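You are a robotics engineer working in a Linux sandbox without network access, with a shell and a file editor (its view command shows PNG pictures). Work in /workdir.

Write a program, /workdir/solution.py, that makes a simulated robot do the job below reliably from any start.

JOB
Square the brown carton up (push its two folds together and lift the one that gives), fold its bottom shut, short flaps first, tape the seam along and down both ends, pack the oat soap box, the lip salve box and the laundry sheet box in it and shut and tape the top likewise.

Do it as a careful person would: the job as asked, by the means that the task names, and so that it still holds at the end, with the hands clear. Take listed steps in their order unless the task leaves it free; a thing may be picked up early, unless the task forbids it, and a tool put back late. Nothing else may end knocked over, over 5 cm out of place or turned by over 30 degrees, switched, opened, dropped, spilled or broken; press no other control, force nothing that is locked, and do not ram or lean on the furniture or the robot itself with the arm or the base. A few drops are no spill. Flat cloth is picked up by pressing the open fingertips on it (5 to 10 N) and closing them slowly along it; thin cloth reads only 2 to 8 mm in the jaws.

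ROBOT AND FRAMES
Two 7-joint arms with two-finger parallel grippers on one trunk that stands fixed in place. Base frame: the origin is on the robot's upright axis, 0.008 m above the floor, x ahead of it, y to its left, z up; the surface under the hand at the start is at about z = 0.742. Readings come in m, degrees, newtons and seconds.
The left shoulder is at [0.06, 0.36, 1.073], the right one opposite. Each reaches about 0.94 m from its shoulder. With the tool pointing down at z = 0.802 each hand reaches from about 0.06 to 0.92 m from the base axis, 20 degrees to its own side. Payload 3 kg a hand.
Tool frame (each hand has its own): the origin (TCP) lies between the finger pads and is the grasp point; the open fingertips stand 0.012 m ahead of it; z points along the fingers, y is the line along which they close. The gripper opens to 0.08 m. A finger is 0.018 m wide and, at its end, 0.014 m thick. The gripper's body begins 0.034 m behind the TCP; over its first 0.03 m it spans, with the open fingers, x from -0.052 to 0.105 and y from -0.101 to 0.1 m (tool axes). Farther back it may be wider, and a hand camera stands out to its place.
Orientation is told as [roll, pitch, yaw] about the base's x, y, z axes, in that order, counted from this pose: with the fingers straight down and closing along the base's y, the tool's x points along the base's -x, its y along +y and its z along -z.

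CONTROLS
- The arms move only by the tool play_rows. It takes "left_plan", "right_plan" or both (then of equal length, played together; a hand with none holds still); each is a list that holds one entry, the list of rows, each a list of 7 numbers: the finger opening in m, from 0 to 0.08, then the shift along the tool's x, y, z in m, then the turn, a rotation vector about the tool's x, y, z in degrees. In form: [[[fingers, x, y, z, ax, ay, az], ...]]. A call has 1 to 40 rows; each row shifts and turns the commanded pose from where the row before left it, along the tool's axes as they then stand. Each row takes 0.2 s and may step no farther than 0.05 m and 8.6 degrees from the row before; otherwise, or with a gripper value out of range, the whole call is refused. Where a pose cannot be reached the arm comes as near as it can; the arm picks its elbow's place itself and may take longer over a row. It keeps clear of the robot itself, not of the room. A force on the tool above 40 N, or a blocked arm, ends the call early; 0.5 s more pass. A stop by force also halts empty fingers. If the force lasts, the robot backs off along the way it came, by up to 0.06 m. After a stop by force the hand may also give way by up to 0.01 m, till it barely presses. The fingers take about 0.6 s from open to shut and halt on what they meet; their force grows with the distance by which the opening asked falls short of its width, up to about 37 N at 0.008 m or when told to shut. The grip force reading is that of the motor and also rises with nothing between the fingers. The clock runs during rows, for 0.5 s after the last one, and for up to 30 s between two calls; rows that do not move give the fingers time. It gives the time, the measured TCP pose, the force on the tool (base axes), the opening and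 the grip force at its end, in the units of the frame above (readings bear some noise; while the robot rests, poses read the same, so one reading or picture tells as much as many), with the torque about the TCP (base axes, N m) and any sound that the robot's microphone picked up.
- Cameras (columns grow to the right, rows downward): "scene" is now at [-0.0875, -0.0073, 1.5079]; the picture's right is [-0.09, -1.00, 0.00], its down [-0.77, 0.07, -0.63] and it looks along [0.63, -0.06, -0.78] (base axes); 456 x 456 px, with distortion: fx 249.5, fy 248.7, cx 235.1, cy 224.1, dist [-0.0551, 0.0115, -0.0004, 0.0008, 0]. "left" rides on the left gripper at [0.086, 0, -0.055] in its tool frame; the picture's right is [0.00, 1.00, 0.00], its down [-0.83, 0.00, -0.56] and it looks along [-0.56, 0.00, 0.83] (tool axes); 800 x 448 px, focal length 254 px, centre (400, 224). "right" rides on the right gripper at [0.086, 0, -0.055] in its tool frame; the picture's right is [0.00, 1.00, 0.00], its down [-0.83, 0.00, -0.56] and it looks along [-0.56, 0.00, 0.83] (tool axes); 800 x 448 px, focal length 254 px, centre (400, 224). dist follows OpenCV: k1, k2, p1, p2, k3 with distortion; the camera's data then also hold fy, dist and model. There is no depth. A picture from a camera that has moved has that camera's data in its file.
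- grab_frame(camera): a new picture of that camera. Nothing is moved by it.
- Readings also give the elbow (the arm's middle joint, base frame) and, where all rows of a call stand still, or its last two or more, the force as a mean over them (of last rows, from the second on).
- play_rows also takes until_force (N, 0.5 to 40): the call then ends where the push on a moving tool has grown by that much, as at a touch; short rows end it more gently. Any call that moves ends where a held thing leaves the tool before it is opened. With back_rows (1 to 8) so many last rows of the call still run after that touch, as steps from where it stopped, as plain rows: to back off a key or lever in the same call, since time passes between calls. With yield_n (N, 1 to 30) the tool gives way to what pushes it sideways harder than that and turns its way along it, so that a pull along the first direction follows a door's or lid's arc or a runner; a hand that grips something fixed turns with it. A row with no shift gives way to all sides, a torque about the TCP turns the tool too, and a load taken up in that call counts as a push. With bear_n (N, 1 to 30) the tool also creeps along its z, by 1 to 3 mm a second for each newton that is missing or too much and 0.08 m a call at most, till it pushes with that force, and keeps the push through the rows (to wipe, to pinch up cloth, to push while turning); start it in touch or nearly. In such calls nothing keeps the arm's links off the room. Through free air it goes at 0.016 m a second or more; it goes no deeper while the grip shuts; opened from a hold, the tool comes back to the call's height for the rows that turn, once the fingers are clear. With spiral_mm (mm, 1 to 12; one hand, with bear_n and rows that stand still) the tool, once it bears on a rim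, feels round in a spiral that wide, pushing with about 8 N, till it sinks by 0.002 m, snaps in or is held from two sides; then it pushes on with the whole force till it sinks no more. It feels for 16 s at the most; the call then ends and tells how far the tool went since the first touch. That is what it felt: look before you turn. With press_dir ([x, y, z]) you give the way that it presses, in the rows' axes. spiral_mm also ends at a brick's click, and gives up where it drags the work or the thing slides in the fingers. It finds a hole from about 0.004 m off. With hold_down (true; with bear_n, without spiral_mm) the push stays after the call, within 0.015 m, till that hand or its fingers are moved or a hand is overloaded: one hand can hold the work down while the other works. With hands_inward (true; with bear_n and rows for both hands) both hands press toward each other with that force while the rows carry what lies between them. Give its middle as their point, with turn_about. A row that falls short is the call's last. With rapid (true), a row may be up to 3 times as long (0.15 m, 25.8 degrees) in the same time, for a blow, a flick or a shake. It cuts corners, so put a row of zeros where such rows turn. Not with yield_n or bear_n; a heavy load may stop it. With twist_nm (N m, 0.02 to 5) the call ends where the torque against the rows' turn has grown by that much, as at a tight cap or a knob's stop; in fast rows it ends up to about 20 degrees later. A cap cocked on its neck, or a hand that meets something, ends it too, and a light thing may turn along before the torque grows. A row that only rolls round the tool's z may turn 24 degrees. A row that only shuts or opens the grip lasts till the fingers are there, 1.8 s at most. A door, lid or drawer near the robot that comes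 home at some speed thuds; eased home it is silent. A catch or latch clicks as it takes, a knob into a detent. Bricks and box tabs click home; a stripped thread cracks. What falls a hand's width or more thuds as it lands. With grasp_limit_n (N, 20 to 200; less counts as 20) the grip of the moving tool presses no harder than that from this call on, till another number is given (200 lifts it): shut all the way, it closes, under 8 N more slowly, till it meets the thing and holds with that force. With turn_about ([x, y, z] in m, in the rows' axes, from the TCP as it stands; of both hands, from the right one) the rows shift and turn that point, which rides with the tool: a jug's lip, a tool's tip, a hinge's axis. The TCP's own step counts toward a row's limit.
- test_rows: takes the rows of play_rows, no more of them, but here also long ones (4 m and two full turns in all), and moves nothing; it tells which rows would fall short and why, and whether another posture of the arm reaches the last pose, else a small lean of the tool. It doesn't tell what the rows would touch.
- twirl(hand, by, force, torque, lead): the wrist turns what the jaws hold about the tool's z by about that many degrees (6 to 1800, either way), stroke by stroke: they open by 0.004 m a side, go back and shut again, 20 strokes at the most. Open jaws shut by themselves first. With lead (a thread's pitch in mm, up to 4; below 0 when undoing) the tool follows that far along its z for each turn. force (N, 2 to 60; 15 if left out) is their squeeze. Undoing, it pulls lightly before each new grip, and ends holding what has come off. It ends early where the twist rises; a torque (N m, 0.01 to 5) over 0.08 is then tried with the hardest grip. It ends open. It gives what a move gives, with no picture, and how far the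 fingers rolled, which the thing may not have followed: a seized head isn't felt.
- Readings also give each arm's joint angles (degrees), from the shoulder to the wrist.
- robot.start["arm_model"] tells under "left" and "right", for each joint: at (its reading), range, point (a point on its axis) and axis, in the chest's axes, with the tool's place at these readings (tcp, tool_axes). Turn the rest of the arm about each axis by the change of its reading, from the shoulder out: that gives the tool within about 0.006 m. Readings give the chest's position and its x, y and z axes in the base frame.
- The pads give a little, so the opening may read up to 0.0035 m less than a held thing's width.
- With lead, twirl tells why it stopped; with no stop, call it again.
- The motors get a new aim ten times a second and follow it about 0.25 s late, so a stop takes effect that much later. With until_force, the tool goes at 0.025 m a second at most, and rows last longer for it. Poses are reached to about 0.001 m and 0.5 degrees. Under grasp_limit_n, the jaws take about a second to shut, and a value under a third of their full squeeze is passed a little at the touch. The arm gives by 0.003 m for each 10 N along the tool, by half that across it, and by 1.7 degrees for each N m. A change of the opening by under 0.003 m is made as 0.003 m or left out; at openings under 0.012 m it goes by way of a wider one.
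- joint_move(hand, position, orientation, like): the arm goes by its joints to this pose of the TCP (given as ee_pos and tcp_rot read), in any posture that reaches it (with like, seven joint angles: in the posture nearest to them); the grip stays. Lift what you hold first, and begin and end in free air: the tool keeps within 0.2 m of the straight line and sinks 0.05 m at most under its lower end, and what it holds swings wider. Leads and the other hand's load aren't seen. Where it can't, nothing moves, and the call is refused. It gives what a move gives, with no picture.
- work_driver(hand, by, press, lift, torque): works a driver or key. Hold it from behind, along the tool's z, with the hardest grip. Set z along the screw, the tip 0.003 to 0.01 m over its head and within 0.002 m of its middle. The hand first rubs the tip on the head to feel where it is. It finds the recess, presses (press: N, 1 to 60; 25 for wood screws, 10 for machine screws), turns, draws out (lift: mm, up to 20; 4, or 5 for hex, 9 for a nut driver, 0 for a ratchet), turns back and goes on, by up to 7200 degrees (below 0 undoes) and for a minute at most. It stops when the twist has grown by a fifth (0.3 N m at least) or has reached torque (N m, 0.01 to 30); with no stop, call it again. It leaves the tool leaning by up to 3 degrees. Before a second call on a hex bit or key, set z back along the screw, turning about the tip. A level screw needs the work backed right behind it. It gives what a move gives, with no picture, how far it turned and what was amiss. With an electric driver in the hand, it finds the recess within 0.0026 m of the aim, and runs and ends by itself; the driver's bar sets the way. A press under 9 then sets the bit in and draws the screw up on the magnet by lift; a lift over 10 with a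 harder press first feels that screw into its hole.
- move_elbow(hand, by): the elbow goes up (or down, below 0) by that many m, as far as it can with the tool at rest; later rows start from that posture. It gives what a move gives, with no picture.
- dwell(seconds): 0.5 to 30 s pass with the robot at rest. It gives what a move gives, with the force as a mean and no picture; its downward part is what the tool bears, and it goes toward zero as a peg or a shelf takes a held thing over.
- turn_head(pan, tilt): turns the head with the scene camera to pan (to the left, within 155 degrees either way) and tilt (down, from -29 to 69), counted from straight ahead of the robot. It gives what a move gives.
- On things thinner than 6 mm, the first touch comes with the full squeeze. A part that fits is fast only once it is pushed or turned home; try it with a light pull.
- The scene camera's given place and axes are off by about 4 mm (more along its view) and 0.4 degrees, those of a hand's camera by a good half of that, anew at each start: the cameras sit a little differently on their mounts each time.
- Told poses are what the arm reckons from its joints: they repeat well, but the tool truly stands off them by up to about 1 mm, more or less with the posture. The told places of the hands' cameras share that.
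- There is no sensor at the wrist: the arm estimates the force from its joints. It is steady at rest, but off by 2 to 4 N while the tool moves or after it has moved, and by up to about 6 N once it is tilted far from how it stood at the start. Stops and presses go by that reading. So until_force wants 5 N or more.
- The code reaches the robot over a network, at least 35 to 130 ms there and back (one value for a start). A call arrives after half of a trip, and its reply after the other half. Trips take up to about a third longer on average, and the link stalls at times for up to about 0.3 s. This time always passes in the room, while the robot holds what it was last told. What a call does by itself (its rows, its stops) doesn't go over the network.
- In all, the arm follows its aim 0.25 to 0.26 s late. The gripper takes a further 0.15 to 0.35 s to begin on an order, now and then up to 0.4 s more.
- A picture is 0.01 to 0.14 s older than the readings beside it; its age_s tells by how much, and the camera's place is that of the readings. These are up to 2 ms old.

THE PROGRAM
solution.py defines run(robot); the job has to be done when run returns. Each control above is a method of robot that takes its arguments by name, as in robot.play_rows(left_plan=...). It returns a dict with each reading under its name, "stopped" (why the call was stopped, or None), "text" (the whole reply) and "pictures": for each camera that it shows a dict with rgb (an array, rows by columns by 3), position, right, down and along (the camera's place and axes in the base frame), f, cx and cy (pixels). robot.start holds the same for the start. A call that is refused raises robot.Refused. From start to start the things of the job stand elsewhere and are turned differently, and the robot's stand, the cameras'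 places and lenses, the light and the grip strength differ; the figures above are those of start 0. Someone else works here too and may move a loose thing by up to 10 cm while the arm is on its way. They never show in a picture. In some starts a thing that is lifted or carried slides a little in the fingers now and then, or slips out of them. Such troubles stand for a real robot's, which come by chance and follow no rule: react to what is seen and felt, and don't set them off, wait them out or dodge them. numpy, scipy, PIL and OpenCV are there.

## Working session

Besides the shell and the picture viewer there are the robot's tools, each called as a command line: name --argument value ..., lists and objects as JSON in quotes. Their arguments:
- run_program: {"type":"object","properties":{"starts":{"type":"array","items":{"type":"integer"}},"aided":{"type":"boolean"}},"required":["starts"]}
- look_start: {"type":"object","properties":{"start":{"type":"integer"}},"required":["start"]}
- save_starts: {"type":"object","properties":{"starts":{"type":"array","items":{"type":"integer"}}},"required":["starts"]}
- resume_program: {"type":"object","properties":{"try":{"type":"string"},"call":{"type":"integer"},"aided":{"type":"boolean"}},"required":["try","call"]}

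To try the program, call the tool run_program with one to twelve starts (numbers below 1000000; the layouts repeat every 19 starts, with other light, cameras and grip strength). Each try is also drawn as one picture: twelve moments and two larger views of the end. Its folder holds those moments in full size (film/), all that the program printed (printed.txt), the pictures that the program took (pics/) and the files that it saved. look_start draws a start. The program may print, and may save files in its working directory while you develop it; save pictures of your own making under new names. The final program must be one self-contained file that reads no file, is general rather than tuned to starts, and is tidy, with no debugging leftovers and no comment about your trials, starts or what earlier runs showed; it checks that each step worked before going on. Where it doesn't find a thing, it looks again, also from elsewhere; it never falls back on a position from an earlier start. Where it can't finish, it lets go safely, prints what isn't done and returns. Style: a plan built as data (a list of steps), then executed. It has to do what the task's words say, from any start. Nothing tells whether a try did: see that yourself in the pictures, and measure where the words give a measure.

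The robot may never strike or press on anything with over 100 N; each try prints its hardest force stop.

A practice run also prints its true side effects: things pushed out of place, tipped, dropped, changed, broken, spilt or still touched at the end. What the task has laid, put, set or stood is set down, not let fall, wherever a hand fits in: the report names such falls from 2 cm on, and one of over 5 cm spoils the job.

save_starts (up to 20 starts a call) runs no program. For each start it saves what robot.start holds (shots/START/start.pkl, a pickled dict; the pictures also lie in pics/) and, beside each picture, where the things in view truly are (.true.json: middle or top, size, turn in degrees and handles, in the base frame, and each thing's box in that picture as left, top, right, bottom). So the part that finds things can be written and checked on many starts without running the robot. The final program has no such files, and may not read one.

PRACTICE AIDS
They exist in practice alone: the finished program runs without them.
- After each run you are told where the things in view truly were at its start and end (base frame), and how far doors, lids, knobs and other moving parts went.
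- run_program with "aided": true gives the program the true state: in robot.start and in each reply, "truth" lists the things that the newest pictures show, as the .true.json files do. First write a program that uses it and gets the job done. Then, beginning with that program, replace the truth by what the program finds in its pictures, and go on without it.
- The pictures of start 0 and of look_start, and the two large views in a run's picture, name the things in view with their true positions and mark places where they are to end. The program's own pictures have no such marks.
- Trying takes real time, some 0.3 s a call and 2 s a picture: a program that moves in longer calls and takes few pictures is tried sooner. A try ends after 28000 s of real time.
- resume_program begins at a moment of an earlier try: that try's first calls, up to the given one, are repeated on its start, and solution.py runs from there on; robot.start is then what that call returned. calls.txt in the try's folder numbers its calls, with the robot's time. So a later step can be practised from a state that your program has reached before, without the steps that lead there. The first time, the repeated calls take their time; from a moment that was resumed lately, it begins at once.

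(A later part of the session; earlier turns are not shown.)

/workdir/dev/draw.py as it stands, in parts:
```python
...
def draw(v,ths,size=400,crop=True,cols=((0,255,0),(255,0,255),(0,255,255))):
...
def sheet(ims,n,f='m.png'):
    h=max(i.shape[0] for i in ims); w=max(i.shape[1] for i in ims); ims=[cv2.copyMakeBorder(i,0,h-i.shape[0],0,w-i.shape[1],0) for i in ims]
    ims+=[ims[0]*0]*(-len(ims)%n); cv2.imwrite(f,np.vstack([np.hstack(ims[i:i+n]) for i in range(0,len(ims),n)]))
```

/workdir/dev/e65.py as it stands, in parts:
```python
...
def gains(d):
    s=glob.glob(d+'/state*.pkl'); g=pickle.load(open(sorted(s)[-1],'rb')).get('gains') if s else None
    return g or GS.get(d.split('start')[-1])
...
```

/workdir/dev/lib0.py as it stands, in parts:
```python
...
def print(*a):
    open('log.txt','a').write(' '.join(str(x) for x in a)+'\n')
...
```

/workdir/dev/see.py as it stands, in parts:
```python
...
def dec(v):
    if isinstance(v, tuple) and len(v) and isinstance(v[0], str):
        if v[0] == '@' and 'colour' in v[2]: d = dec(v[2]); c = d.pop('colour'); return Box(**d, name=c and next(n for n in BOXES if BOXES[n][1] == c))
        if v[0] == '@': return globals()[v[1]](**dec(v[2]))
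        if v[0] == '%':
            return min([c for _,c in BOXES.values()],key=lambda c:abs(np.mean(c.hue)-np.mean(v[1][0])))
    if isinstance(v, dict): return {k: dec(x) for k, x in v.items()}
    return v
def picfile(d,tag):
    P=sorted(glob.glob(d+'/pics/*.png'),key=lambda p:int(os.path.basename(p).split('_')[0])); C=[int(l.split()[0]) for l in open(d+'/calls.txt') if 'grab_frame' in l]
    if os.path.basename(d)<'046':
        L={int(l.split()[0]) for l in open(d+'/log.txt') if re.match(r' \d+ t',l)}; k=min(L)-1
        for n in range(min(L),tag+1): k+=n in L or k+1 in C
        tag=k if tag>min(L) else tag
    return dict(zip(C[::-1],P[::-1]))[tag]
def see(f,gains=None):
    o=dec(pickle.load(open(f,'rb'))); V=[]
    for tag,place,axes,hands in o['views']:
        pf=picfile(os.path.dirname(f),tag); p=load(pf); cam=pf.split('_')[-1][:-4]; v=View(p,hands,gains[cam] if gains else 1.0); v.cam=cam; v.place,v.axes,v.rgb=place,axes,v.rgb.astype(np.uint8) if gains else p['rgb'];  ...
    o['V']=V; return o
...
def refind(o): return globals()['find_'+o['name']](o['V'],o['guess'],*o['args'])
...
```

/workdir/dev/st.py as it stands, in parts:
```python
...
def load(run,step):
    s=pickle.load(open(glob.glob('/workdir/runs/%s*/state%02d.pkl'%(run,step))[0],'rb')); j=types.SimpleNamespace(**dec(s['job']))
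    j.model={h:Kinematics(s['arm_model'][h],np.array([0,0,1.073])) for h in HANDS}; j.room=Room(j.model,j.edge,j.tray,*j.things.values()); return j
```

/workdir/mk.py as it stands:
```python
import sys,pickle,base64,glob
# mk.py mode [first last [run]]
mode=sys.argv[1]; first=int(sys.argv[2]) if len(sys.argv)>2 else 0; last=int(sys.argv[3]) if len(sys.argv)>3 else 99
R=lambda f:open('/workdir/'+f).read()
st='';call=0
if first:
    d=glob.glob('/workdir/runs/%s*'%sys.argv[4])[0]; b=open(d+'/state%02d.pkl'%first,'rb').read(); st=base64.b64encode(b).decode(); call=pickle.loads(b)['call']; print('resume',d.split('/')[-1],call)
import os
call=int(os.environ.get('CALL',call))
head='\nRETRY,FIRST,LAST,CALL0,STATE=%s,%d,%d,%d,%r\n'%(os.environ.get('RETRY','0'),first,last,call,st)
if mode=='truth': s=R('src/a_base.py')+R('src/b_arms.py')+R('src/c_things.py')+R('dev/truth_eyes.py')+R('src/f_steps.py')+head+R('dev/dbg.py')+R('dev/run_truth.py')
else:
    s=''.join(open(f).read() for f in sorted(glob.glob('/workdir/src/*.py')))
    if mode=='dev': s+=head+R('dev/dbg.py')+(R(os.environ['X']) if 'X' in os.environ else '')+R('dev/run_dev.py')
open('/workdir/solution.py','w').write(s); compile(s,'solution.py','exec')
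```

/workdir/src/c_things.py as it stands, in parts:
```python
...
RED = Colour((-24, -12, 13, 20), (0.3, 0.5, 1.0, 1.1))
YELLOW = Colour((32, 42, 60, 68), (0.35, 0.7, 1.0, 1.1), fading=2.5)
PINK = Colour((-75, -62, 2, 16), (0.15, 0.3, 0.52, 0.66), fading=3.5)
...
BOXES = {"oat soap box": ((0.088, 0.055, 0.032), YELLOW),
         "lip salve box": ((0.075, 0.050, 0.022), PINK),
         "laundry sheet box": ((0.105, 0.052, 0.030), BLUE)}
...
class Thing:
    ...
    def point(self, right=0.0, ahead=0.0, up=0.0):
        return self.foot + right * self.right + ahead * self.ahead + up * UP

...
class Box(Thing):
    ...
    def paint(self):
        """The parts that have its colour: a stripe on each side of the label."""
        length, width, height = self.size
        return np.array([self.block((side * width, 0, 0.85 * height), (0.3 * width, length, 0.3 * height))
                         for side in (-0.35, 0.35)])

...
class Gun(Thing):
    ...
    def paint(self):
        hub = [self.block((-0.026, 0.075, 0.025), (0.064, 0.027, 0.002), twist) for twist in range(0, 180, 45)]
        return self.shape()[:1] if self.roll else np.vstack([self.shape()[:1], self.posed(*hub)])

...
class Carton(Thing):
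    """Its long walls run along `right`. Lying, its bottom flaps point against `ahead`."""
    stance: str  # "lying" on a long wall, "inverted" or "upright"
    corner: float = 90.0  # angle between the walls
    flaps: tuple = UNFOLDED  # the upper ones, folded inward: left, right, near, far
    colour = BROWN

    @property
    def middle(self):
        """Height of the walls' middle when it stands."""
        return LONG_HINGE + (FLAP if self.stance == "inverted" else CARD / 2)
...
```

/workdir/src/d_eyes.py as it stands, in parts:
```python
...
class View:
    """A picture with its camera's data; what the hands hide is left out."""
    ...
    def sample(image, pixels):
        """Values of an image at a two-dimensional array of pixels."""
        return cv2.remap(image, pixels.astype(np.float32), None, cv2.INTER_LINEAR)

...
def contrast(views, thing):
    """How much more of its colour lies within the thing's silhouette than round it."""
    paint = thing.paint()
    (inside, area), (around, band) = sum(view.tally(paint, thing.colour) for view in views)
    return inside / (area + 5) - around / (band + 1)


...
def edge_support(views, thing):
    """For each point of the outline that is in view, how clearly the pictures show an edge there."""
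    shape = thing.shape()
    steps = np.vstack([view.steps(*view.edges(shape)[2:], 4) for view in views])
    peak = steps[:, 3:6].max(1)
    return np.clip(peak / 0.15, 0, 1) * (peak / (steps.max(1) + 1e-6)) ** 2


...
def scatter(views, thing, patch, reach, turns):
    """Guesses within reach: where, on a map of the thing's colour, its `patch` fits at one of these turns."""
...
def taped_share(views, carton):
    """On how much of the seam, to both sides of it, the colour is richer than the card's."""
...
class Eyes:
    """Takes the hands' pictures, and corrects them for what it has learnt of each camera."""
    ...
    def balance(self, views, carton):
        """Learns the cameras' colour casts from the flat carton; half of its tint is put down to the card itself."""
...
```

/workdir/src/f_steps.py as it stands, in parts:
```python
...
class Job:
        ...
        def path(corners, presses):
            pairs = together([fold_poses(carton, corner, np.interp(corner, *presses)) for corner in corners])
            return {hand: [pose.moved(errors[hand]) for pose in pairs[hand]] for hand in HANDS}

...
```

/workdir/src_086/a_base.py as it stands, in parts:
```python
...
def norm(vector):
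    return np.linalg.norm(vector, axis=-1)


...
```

```bash
cd /workdir && cat > dev/e98.py <<'E'
# shows_inside scores and taped_share under brighter light
import sys
__name__='x'
exec(open('/workdir/dev/see.py').read())
for f in sorted(glob.glob('/workdir/%s/[a-e]*.py'%sys.argv[1])): exec(compile(open(f).read(),f,'exec'))
def score(views,name,carton):
    box=Box(carton.point(up=0.02),0.0,BOXES[name][0],name)
    return max([contrast(views,g) for g in scatter(views,box,box.paint(),0.1,range(-90,90,15)) if norm(g.foot-box.foot)<0.08],default=0)
R={}
for d in sorted(glob.glob('/workdir/runs/07[5-9]*')+glob.glob('/workdir/runs/08[46]*')):
    cs=sorted(glob.glob(d+'/see00*carton0.pkl'))
    if not cs: continue
    steps={int(l.split()[1]):int(l.split('call ')[1].split()[0]) for l in open(d+'/log.txt') if l.startswith('STEP')}
    if 13 not in steps: continue
    o=see(cs[0]); E=Eyes(None)
    for v in o['V']: v.rgb=v.rgb.astype(np.float32)
    E.balance({v.cam:v for v in o['V']},o['found'])
    for s in (10,11,12):
        fs=sorted(glob.glob(d+'/see%03d_carton*.pkl'%steps[s]))
        if not fs: continue
        o=dec(pickle.load(open(fs[-1],'rb')))
        for k in (1.0,1.4,1.8):
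            V=[]
            for tag,place,axes,hands in o['views']:
                pf=picfile(d,tag); p=load(pf); p['rgb']=np.minimum(p['rgb']*k,255).astype(np.uint8); v=View(p,hands,E.gains[pf.split('_')[-1][:-4]]); v.place,v.axes=place,axes; V.append(v)
            c=o['found'] or o['true']; N=list(BOXES)
            if s<12: R.setdefault((N[s-10],'absent',k),[]).append(score(V,N[s-10],c))
            if s>10: R.setdefault((N[s-11],'there',k),[]).append(score(V,N[s-11],c))
for k in sorted(R): r=np.sort(R[k]); print(sys.argv[1],k,len(r),(r[-5:] if k[1]=='absent' else r[:5]).round(2))
E
(OMP_NUM_THREADS=1 python3 dev/e98.py src_086 > o1.txt 2>&1 &) ; OMP_NUM_THREADS=1 python3 dev/e98.py src > o2.txt 2>&1; sleep 10; cat o1.txt o2.txt
```

```text
src_086 ('lip salve box', 'absent', 1.0) 44 [0 0 0 0 0]
src_086 ('lip salve box', 'absent', 1.4) 44 [0 0 0 0 0]
src_086 ('lip salve box', 'absent', 1.8) 44 [0 0 0 0 0]
src_086 ('lip salve box', 'there', 1.0) 43 [0.16 0.22 0.26 0.26 0.26]
src_086 ('lip salve box', 'there', 1.4) 43 [0.13 0.15 0.16 0.2  0.22]
src_086 ('lip salve box', 'there', 1.8) 43 [0.05 0.06 0.08 0.09 0.09]
src_086 ('oat soap box', 'absent', 1.0) 46 [0.   0.   0.   0.   0.04]
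src_086 ('oat soap box', 'absent', 1.4) 46 [0.   0.   0.04 0.04 0.05]
src_086 ('oat soap box', 'absent', 1.8) 46 [0.   0.   0.04 0.04 0.05]
src_086 ('oat soap box', 'there', 1.0) 44 [0.4  0.42 0.43 0.43 0.44]
src_086 ('oat soap box', 'there', 1.4) 44 [0.26 0.32 0.32 0.34 0.42]
src_086 ('oat soap box', 'there', 1.8) 44 [0.14 0.16 0.19 0.22 0.25]
src ('lip salve box', 'absent', 1.0) 44 [0 0 0 0 0]
src ('lip salve box', 'absent', 1.4) 44 [0 0 0 0 0]
src ('lip salve box', 'absent', 1.8) 44 [0 0 0 0 0]
src ('lip salve box', 'there', 1.0) 43 [0.16 0.22 0.26 0.26 0.26]
src ('lip salve box', 'there', 1.4) 43 [0.15 0.2  0.23 0.23 0.24]
src ('lip salve box', 'there', 1.8) 43 [0.12 0.14 0.17 0.17 0.18]
src ('oat soap box', 'absent', 1.0) 46 [0.   0.   0.   0.   0.04]
src ('oat soap box', 'absent', 1.4) 46 [0.   0.04 0.04 0.05 0.06]
src ('oat soap box', 'absent', 1.8) 46 [0.12 0.14 0.14 0.16 0.22]
src ('oat soap box', 'there', 1.0) 44 [0.39 0.42 0.42 0.43 0.44]
src ('oat soap box', 'there', 1.4) 44 [0.39 0.41 0.42 0.42 0.44]
src ('oat soap box', 'there', 1.8) 44 [0.34 0.34 0.36 0.37 0.41]
```

```bash
cd /workdir && sed -i 's/(0.35, 0.7, 1.0, 1.1), fading=2.5)/(0.35, 0.7, 1.0, 1.1), fading=1.8)/' src/c_things.py && cat > dev/e99.py <<'E'
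# carton, gun and tape under brighter and dimmer light
import sys,random
__name__='x'
exec(open('/workdir/dev/see.py').read())
random.seed(1); R={}; KS=(1.0,1.5,0.6)
def views(d,o,E,k):
    V=[]
    for tag,place,axes,hands in o['views']:
        pf=picfile(d,tag); p=load(pf); p['rgb']=np.minimum(p['rgb']*k,255).astype(np.uint8); v=View(p,hands,E.gains[pf.split('_')[-1][:-4]]); v.place,v.axes=place,axes; V.append(v)
    return V
for d in sorted(glob.glob('/workdir/runs/08[46]*')):
    cs=sorted(glob.glob(d+'/see00*carton0.pkl'))
    steps={int(l.split()[1]):int(l.split('call ')[1].split()[0]) for l in open(d+'/log.txt') if l.startswith('STEP')}
    o=see(cs[0]); E=Eyes(None)
    for v in o['V']: v.rgb=v.rgb.astype(np.float32)
    E.balance({v.cam:v for v in o['V']},o['found'])
    for f in cs+random.sample(sorted(glob.glob(d+'/see*carton*.pkl')),6)+sorted(glob.glob(d+'/see*gun*.pkl'))[:2]:
        o=dec(pickle.load(open(f,'rb')))
        if not (o['found'] and o['true']): continue
        for k in KS:
            o['V']=views(d,o,E,k); t=refind(o); e=np.nan if t is None else norm((t.foot-o['true'].foot)[:2])
            R.setdefault((o['name'],k),[]).append(e)
            if not e<0.005: print(f[14:],k,e,flush=True)
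    for s,label in ((9,'taped'),(16,'taped'),(8,'bare'),(15,'bare'),(10,'open')):
        fs=sorted(glob.glob(d+'/see%03d_carton*.pkl'%steps.get(s,999)))
        if fs:
            o=dec(pickle.load(open(fs[-1],'rb'))); c=o['found'] or o['true']
            if label=='open': c=replace(c,stance='inverted')
            for k in KS: R.setdefault((label,k),[]).append(taped_share(views(d,o,E,k),c))
for k in sorted(R):
    r=np.sort(R[k])
    if k[0] in('gun','carton'): print(k,len(r),'missed',np.isnan(r).sum(),'>5mm',(r>0.005).sum())
    else: print(k,len(r),(r[:6] if k[0]=='taped' else r[-6:]).round(2))
E
(OMP_NUM_THREADS=1 python3 dev/e98.py src > o1.txt 2>&1 &) ; OMP_NUM_THREADS=1 timeout 570 python3 dev/e99.py > o2.txt 2>&1; grep oat o1.txt; cat o2.txt
```

```text
src ('oat soap box', 'absent', 1.0) 46 [0.   0.   0.   0.   0.04]
src ('oat soap box', 'absent', 1.4) 46 [0.   0.   0.04 0.04 0.05]
src ('oat soap box', 'absent', 1.8) 46 [0.07 0.08 0.1  0.1  0.13]
src ('oat soap box', 'there', 1.0) 44 [0.4  0.42 0.43 0.43 0.44]
src ('oat soap box', 'there', 1.4) 44 [0.38 0.4  0.41 0.42 0.43]
src ('oat soap box', 'there', 1.8) 44 [0.32 0.33 0.34 0.36 0.41]
084_start1003/see015_gun2.pkl 1.0 0.005302107003519026
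084_start1003/see015_gun2.pkl 1.5 0.0053029035559094065
084_start1003/see015_gun2.pkl 0.6 0.0054346993379557245
084_start200/see014_gun2.pkl 1.5 nan
084_start203/see006_carton0.pkl 1.0 0.005283992581853785
084_start203/see006_carton0.pkl 1.5 0.005316866652843526
084_start203/see006_carton0.pkl 0.6 0.0052681556855114315
086_start212/see006_carton0.pkl 1.5 0.360740981935275
086_start212/see015_gun2.pkl 1.5 nan
086_start214/see015_gun2.pkl 1.5 nan
('bare', 0.6) 38 [0. 0. 0. 0. 0. 0.]
('bare', 1.0) 38 [0. 0. 0. 0. 0. 0.]
('bare', 1.5) 38 [0. 0. 0. 0. 0. 0.]
('carton', 0.6) 137 missed 0 >5mm 1
('carton', 1.0) 137 missed 0 >5mm 1
('carton', 1.5) 137 missed 0 >5mm 2
('gun', 0.6) 41 missed 0 >5mm 1
('gun', 1.0) 41 missed 0 >5mm 1
('gun', 1.5) 41 missed 3 >5mm 1
('open', 0.6) 20 [0. 0. 0. 0. 0. 0.]
('open', 1.0) 20 [0.   0.   0.   0.   0.   0.08]
('open', 1.5) 20 [0.08 0.08 0.08 0.08 0.08 0.08]
('taped', 0.6) 39 [1. 1. 1. 1. 1. 1.]
('taped', 1.0) 39 [1. 1. 1. 1. 1. 1.]
('taped', 1.5) 39 [1. 1. 1. 1. 1. 1.]
```

```bash
cd /workdir && cat > dev/e100.py <<'E'
__name__='x'
exec(open('/workdir/dev/see.py').read())
ims=[]; seen=set(); Q={}
for f in sorted(glob.glob('/workdir/runs/0[678]*/see00*carton0.pkl'))[::-1]:
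    d=os.path.dirname(f); s=d.split('_')[-1]
    if s in seen: continue
    seen.add(s); o=dec(pickle.load(open(f,'rb')))
    if not o['true']: continue
    for k in (1.0,1.5):
        V=[]
        for tag,place,axes,hands in o['views']:
            pf=picfile(d,tag); p=load(pf); p['rgb']=np.minimum(p['rgb']*k,255).astype(np.uint8); v=View(p,hands); v.place,v.axes=place,axes; v.raw=p['rgb']; V.append(v)
        o['V']=V; t=refind(o); e=np.nan if t is None else norm((t.foot-o['true'].foot)[:2])
        q=t and [contrast(V,t),edge_support(V,t).mean(),len(edge_support(V,t)),t.foot[2]-o['true'].foot[2]]
        if e<0.01: Q.setdefault(k,[]).append(q)
        else:
            print(s,k,e,t,q,flush=True)
            if t:
                for v in V: v.rgb=v.raw; ims.append(draw(v,[o['true'],t],400,False))
for k in Q: print(k,len(Q[k]),np.sort(Q[k],0)[:4].T.round(2))
if ims: sheet(ims,2)
E
OMP_NUM_THREADS=1 timeout 570 python3 dev/e100.py 2>&1 | tail -20
```

```text
start134 1.5 nan None None
start60 1.5 nan None None
start58 1.5 nan None None
1.0 56 [[  0.51   0.56   0.63   0.65]
 [  0.67   0.81   0.83   0.84]
 [170.   170.   172.   174.  ]
 [ -0.    -0.    -0.    -0.  ]]
1.5 53 [[  0.47   0.53   0.54   0.58]
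 [  0.79   0.83   0.84   0.85]
 [170.   170.   172.   174.  ]
 [ -0.    -0.    -0.    -0.  ]]
```

```bash
cd /workdir && python3 mk.py final && python3 dev/unused.py; awk 'length>120' solution.py | wc -l; wc -l solution.py; diff final_087.py solution.py; cp solution.py final_089.py; rm -rf src_089; cp -r src src_089; md5sum solution.py; OMP_NUM_THREADS=1 timeout 500 python3 dev/mock.py 2 2>&1 | tail -8
```

```text
1949 lines; >120: 0 max 120
['            print(f"The {name} stays as it fell into the carton: the fingers cannot get at it")', '                print(f"Could not {step.name}: {trouble}")', '            print("Not done:", "; ".join(left.name for left in PLAN[index:]))']
0
1948 solution.py
413a414
>     fading: float = 1.0  # in glare it may look this many times paler
418,419c419,420
< YELLOW = Colour((32, 42, 58, 68), (0.35, 0.7, 1.0, 1.1))
< PINK = Colour((-55, -40, 2, 16), (0.15, 0.3, 0.52, 0.66))
---
> YELLOW = Colour((32, 42, 60, 68), (0.35, 0.7, 1.0, 1.1), fading=1.8)
> PINK = Colour((-75, -62, 2, 16), (0.15, 0.3, 0.52, 0.66), fading=3.5)
767a769,770
>         _, second, brightest = np.sort(cv2.GaussianBlur(picture["rgb"], (0, 0), 0.8)).transpose(2, 0, 1)
>         self.glare = np.interp(brightest, [247, 254], [0, 1]) * np.interp(second, [190, 250], [0, 1])
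795a799
>             unfaded = saturation * (1 + (colour.fading - 1) * self.glare)
797c801,802
<                                     * np.interp(saturation, colour.saturation, [0, 1, 1, 0])
---
>                                     * np.interp(unfaded, colour.saturation[:2], [0, 1])
>                                     * np.interp(saturation, colour.saturation[2:], [1, 0])
989c994,995
<         return refine(views, climb(views, guess, [0.006, 0.006, 0, 8]), [0.01, 0.01, 0, 5], (4, 3, 3))
---
>         seen = refine(views, climb(views, guess, [0.006, 0.006, 0, 8]), [0.01, 0.01, 0, 5], (4, 3, 3))
>         return seen if likeness(views, seen) > 1.12 else None
1437c1443,1451
<         carton = self.carton
---
>         carton, boxes = self.carton, dict.fromkeys(BOXES)
>         gun, beside = Gun(carton.point(0.42), carton.heading), carton.foot + [0, 0.33, TRAY_FLOOR]
> 
>         def find_boxes(views):
>             """Keeps each box that it sees: glare may hide one from this side, and another from the next."""
>             for name, (size, _) in BOXES.items():
>                 boxes[name] = boxes[name] or find_box(views, Box(beside, 0.0, size, name), 0.35)
>             return all(boxes.values())
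> 
1439d1452
<         gun = Gun(carton.point(0.42), carton.heading)
1441,1444c1454,1456
<         for name, (size, _) in BOXES.items():
<             box = Box(carton.foot + [0, 0.33, TRAY_FLOOR], 0.0, size, name)
<             self.things[name] = self.seek(name, lambda views: find_box(views, box, 0.35), box.foot, ("left",))
<         feet = np.array([self.things[name].foot for name in BOXES])
---
>         self.seek("whole set of boxes", find_boxes, beside, ("left",))
>         self.things.update(boxes)
>         feet = np.array([box.foot for box in boxes.values()])
05322531fa538971e0e65db9e08cc06d  solution.py
The oat soap box stays as it fell into the carton: the fingers cannot get at it
The lip salve box stays as it fell into the carton: the fingers cannot get at it
The laundry sheet box stays as it fell into the carton: the fingers cannot get at it
2 t785
```

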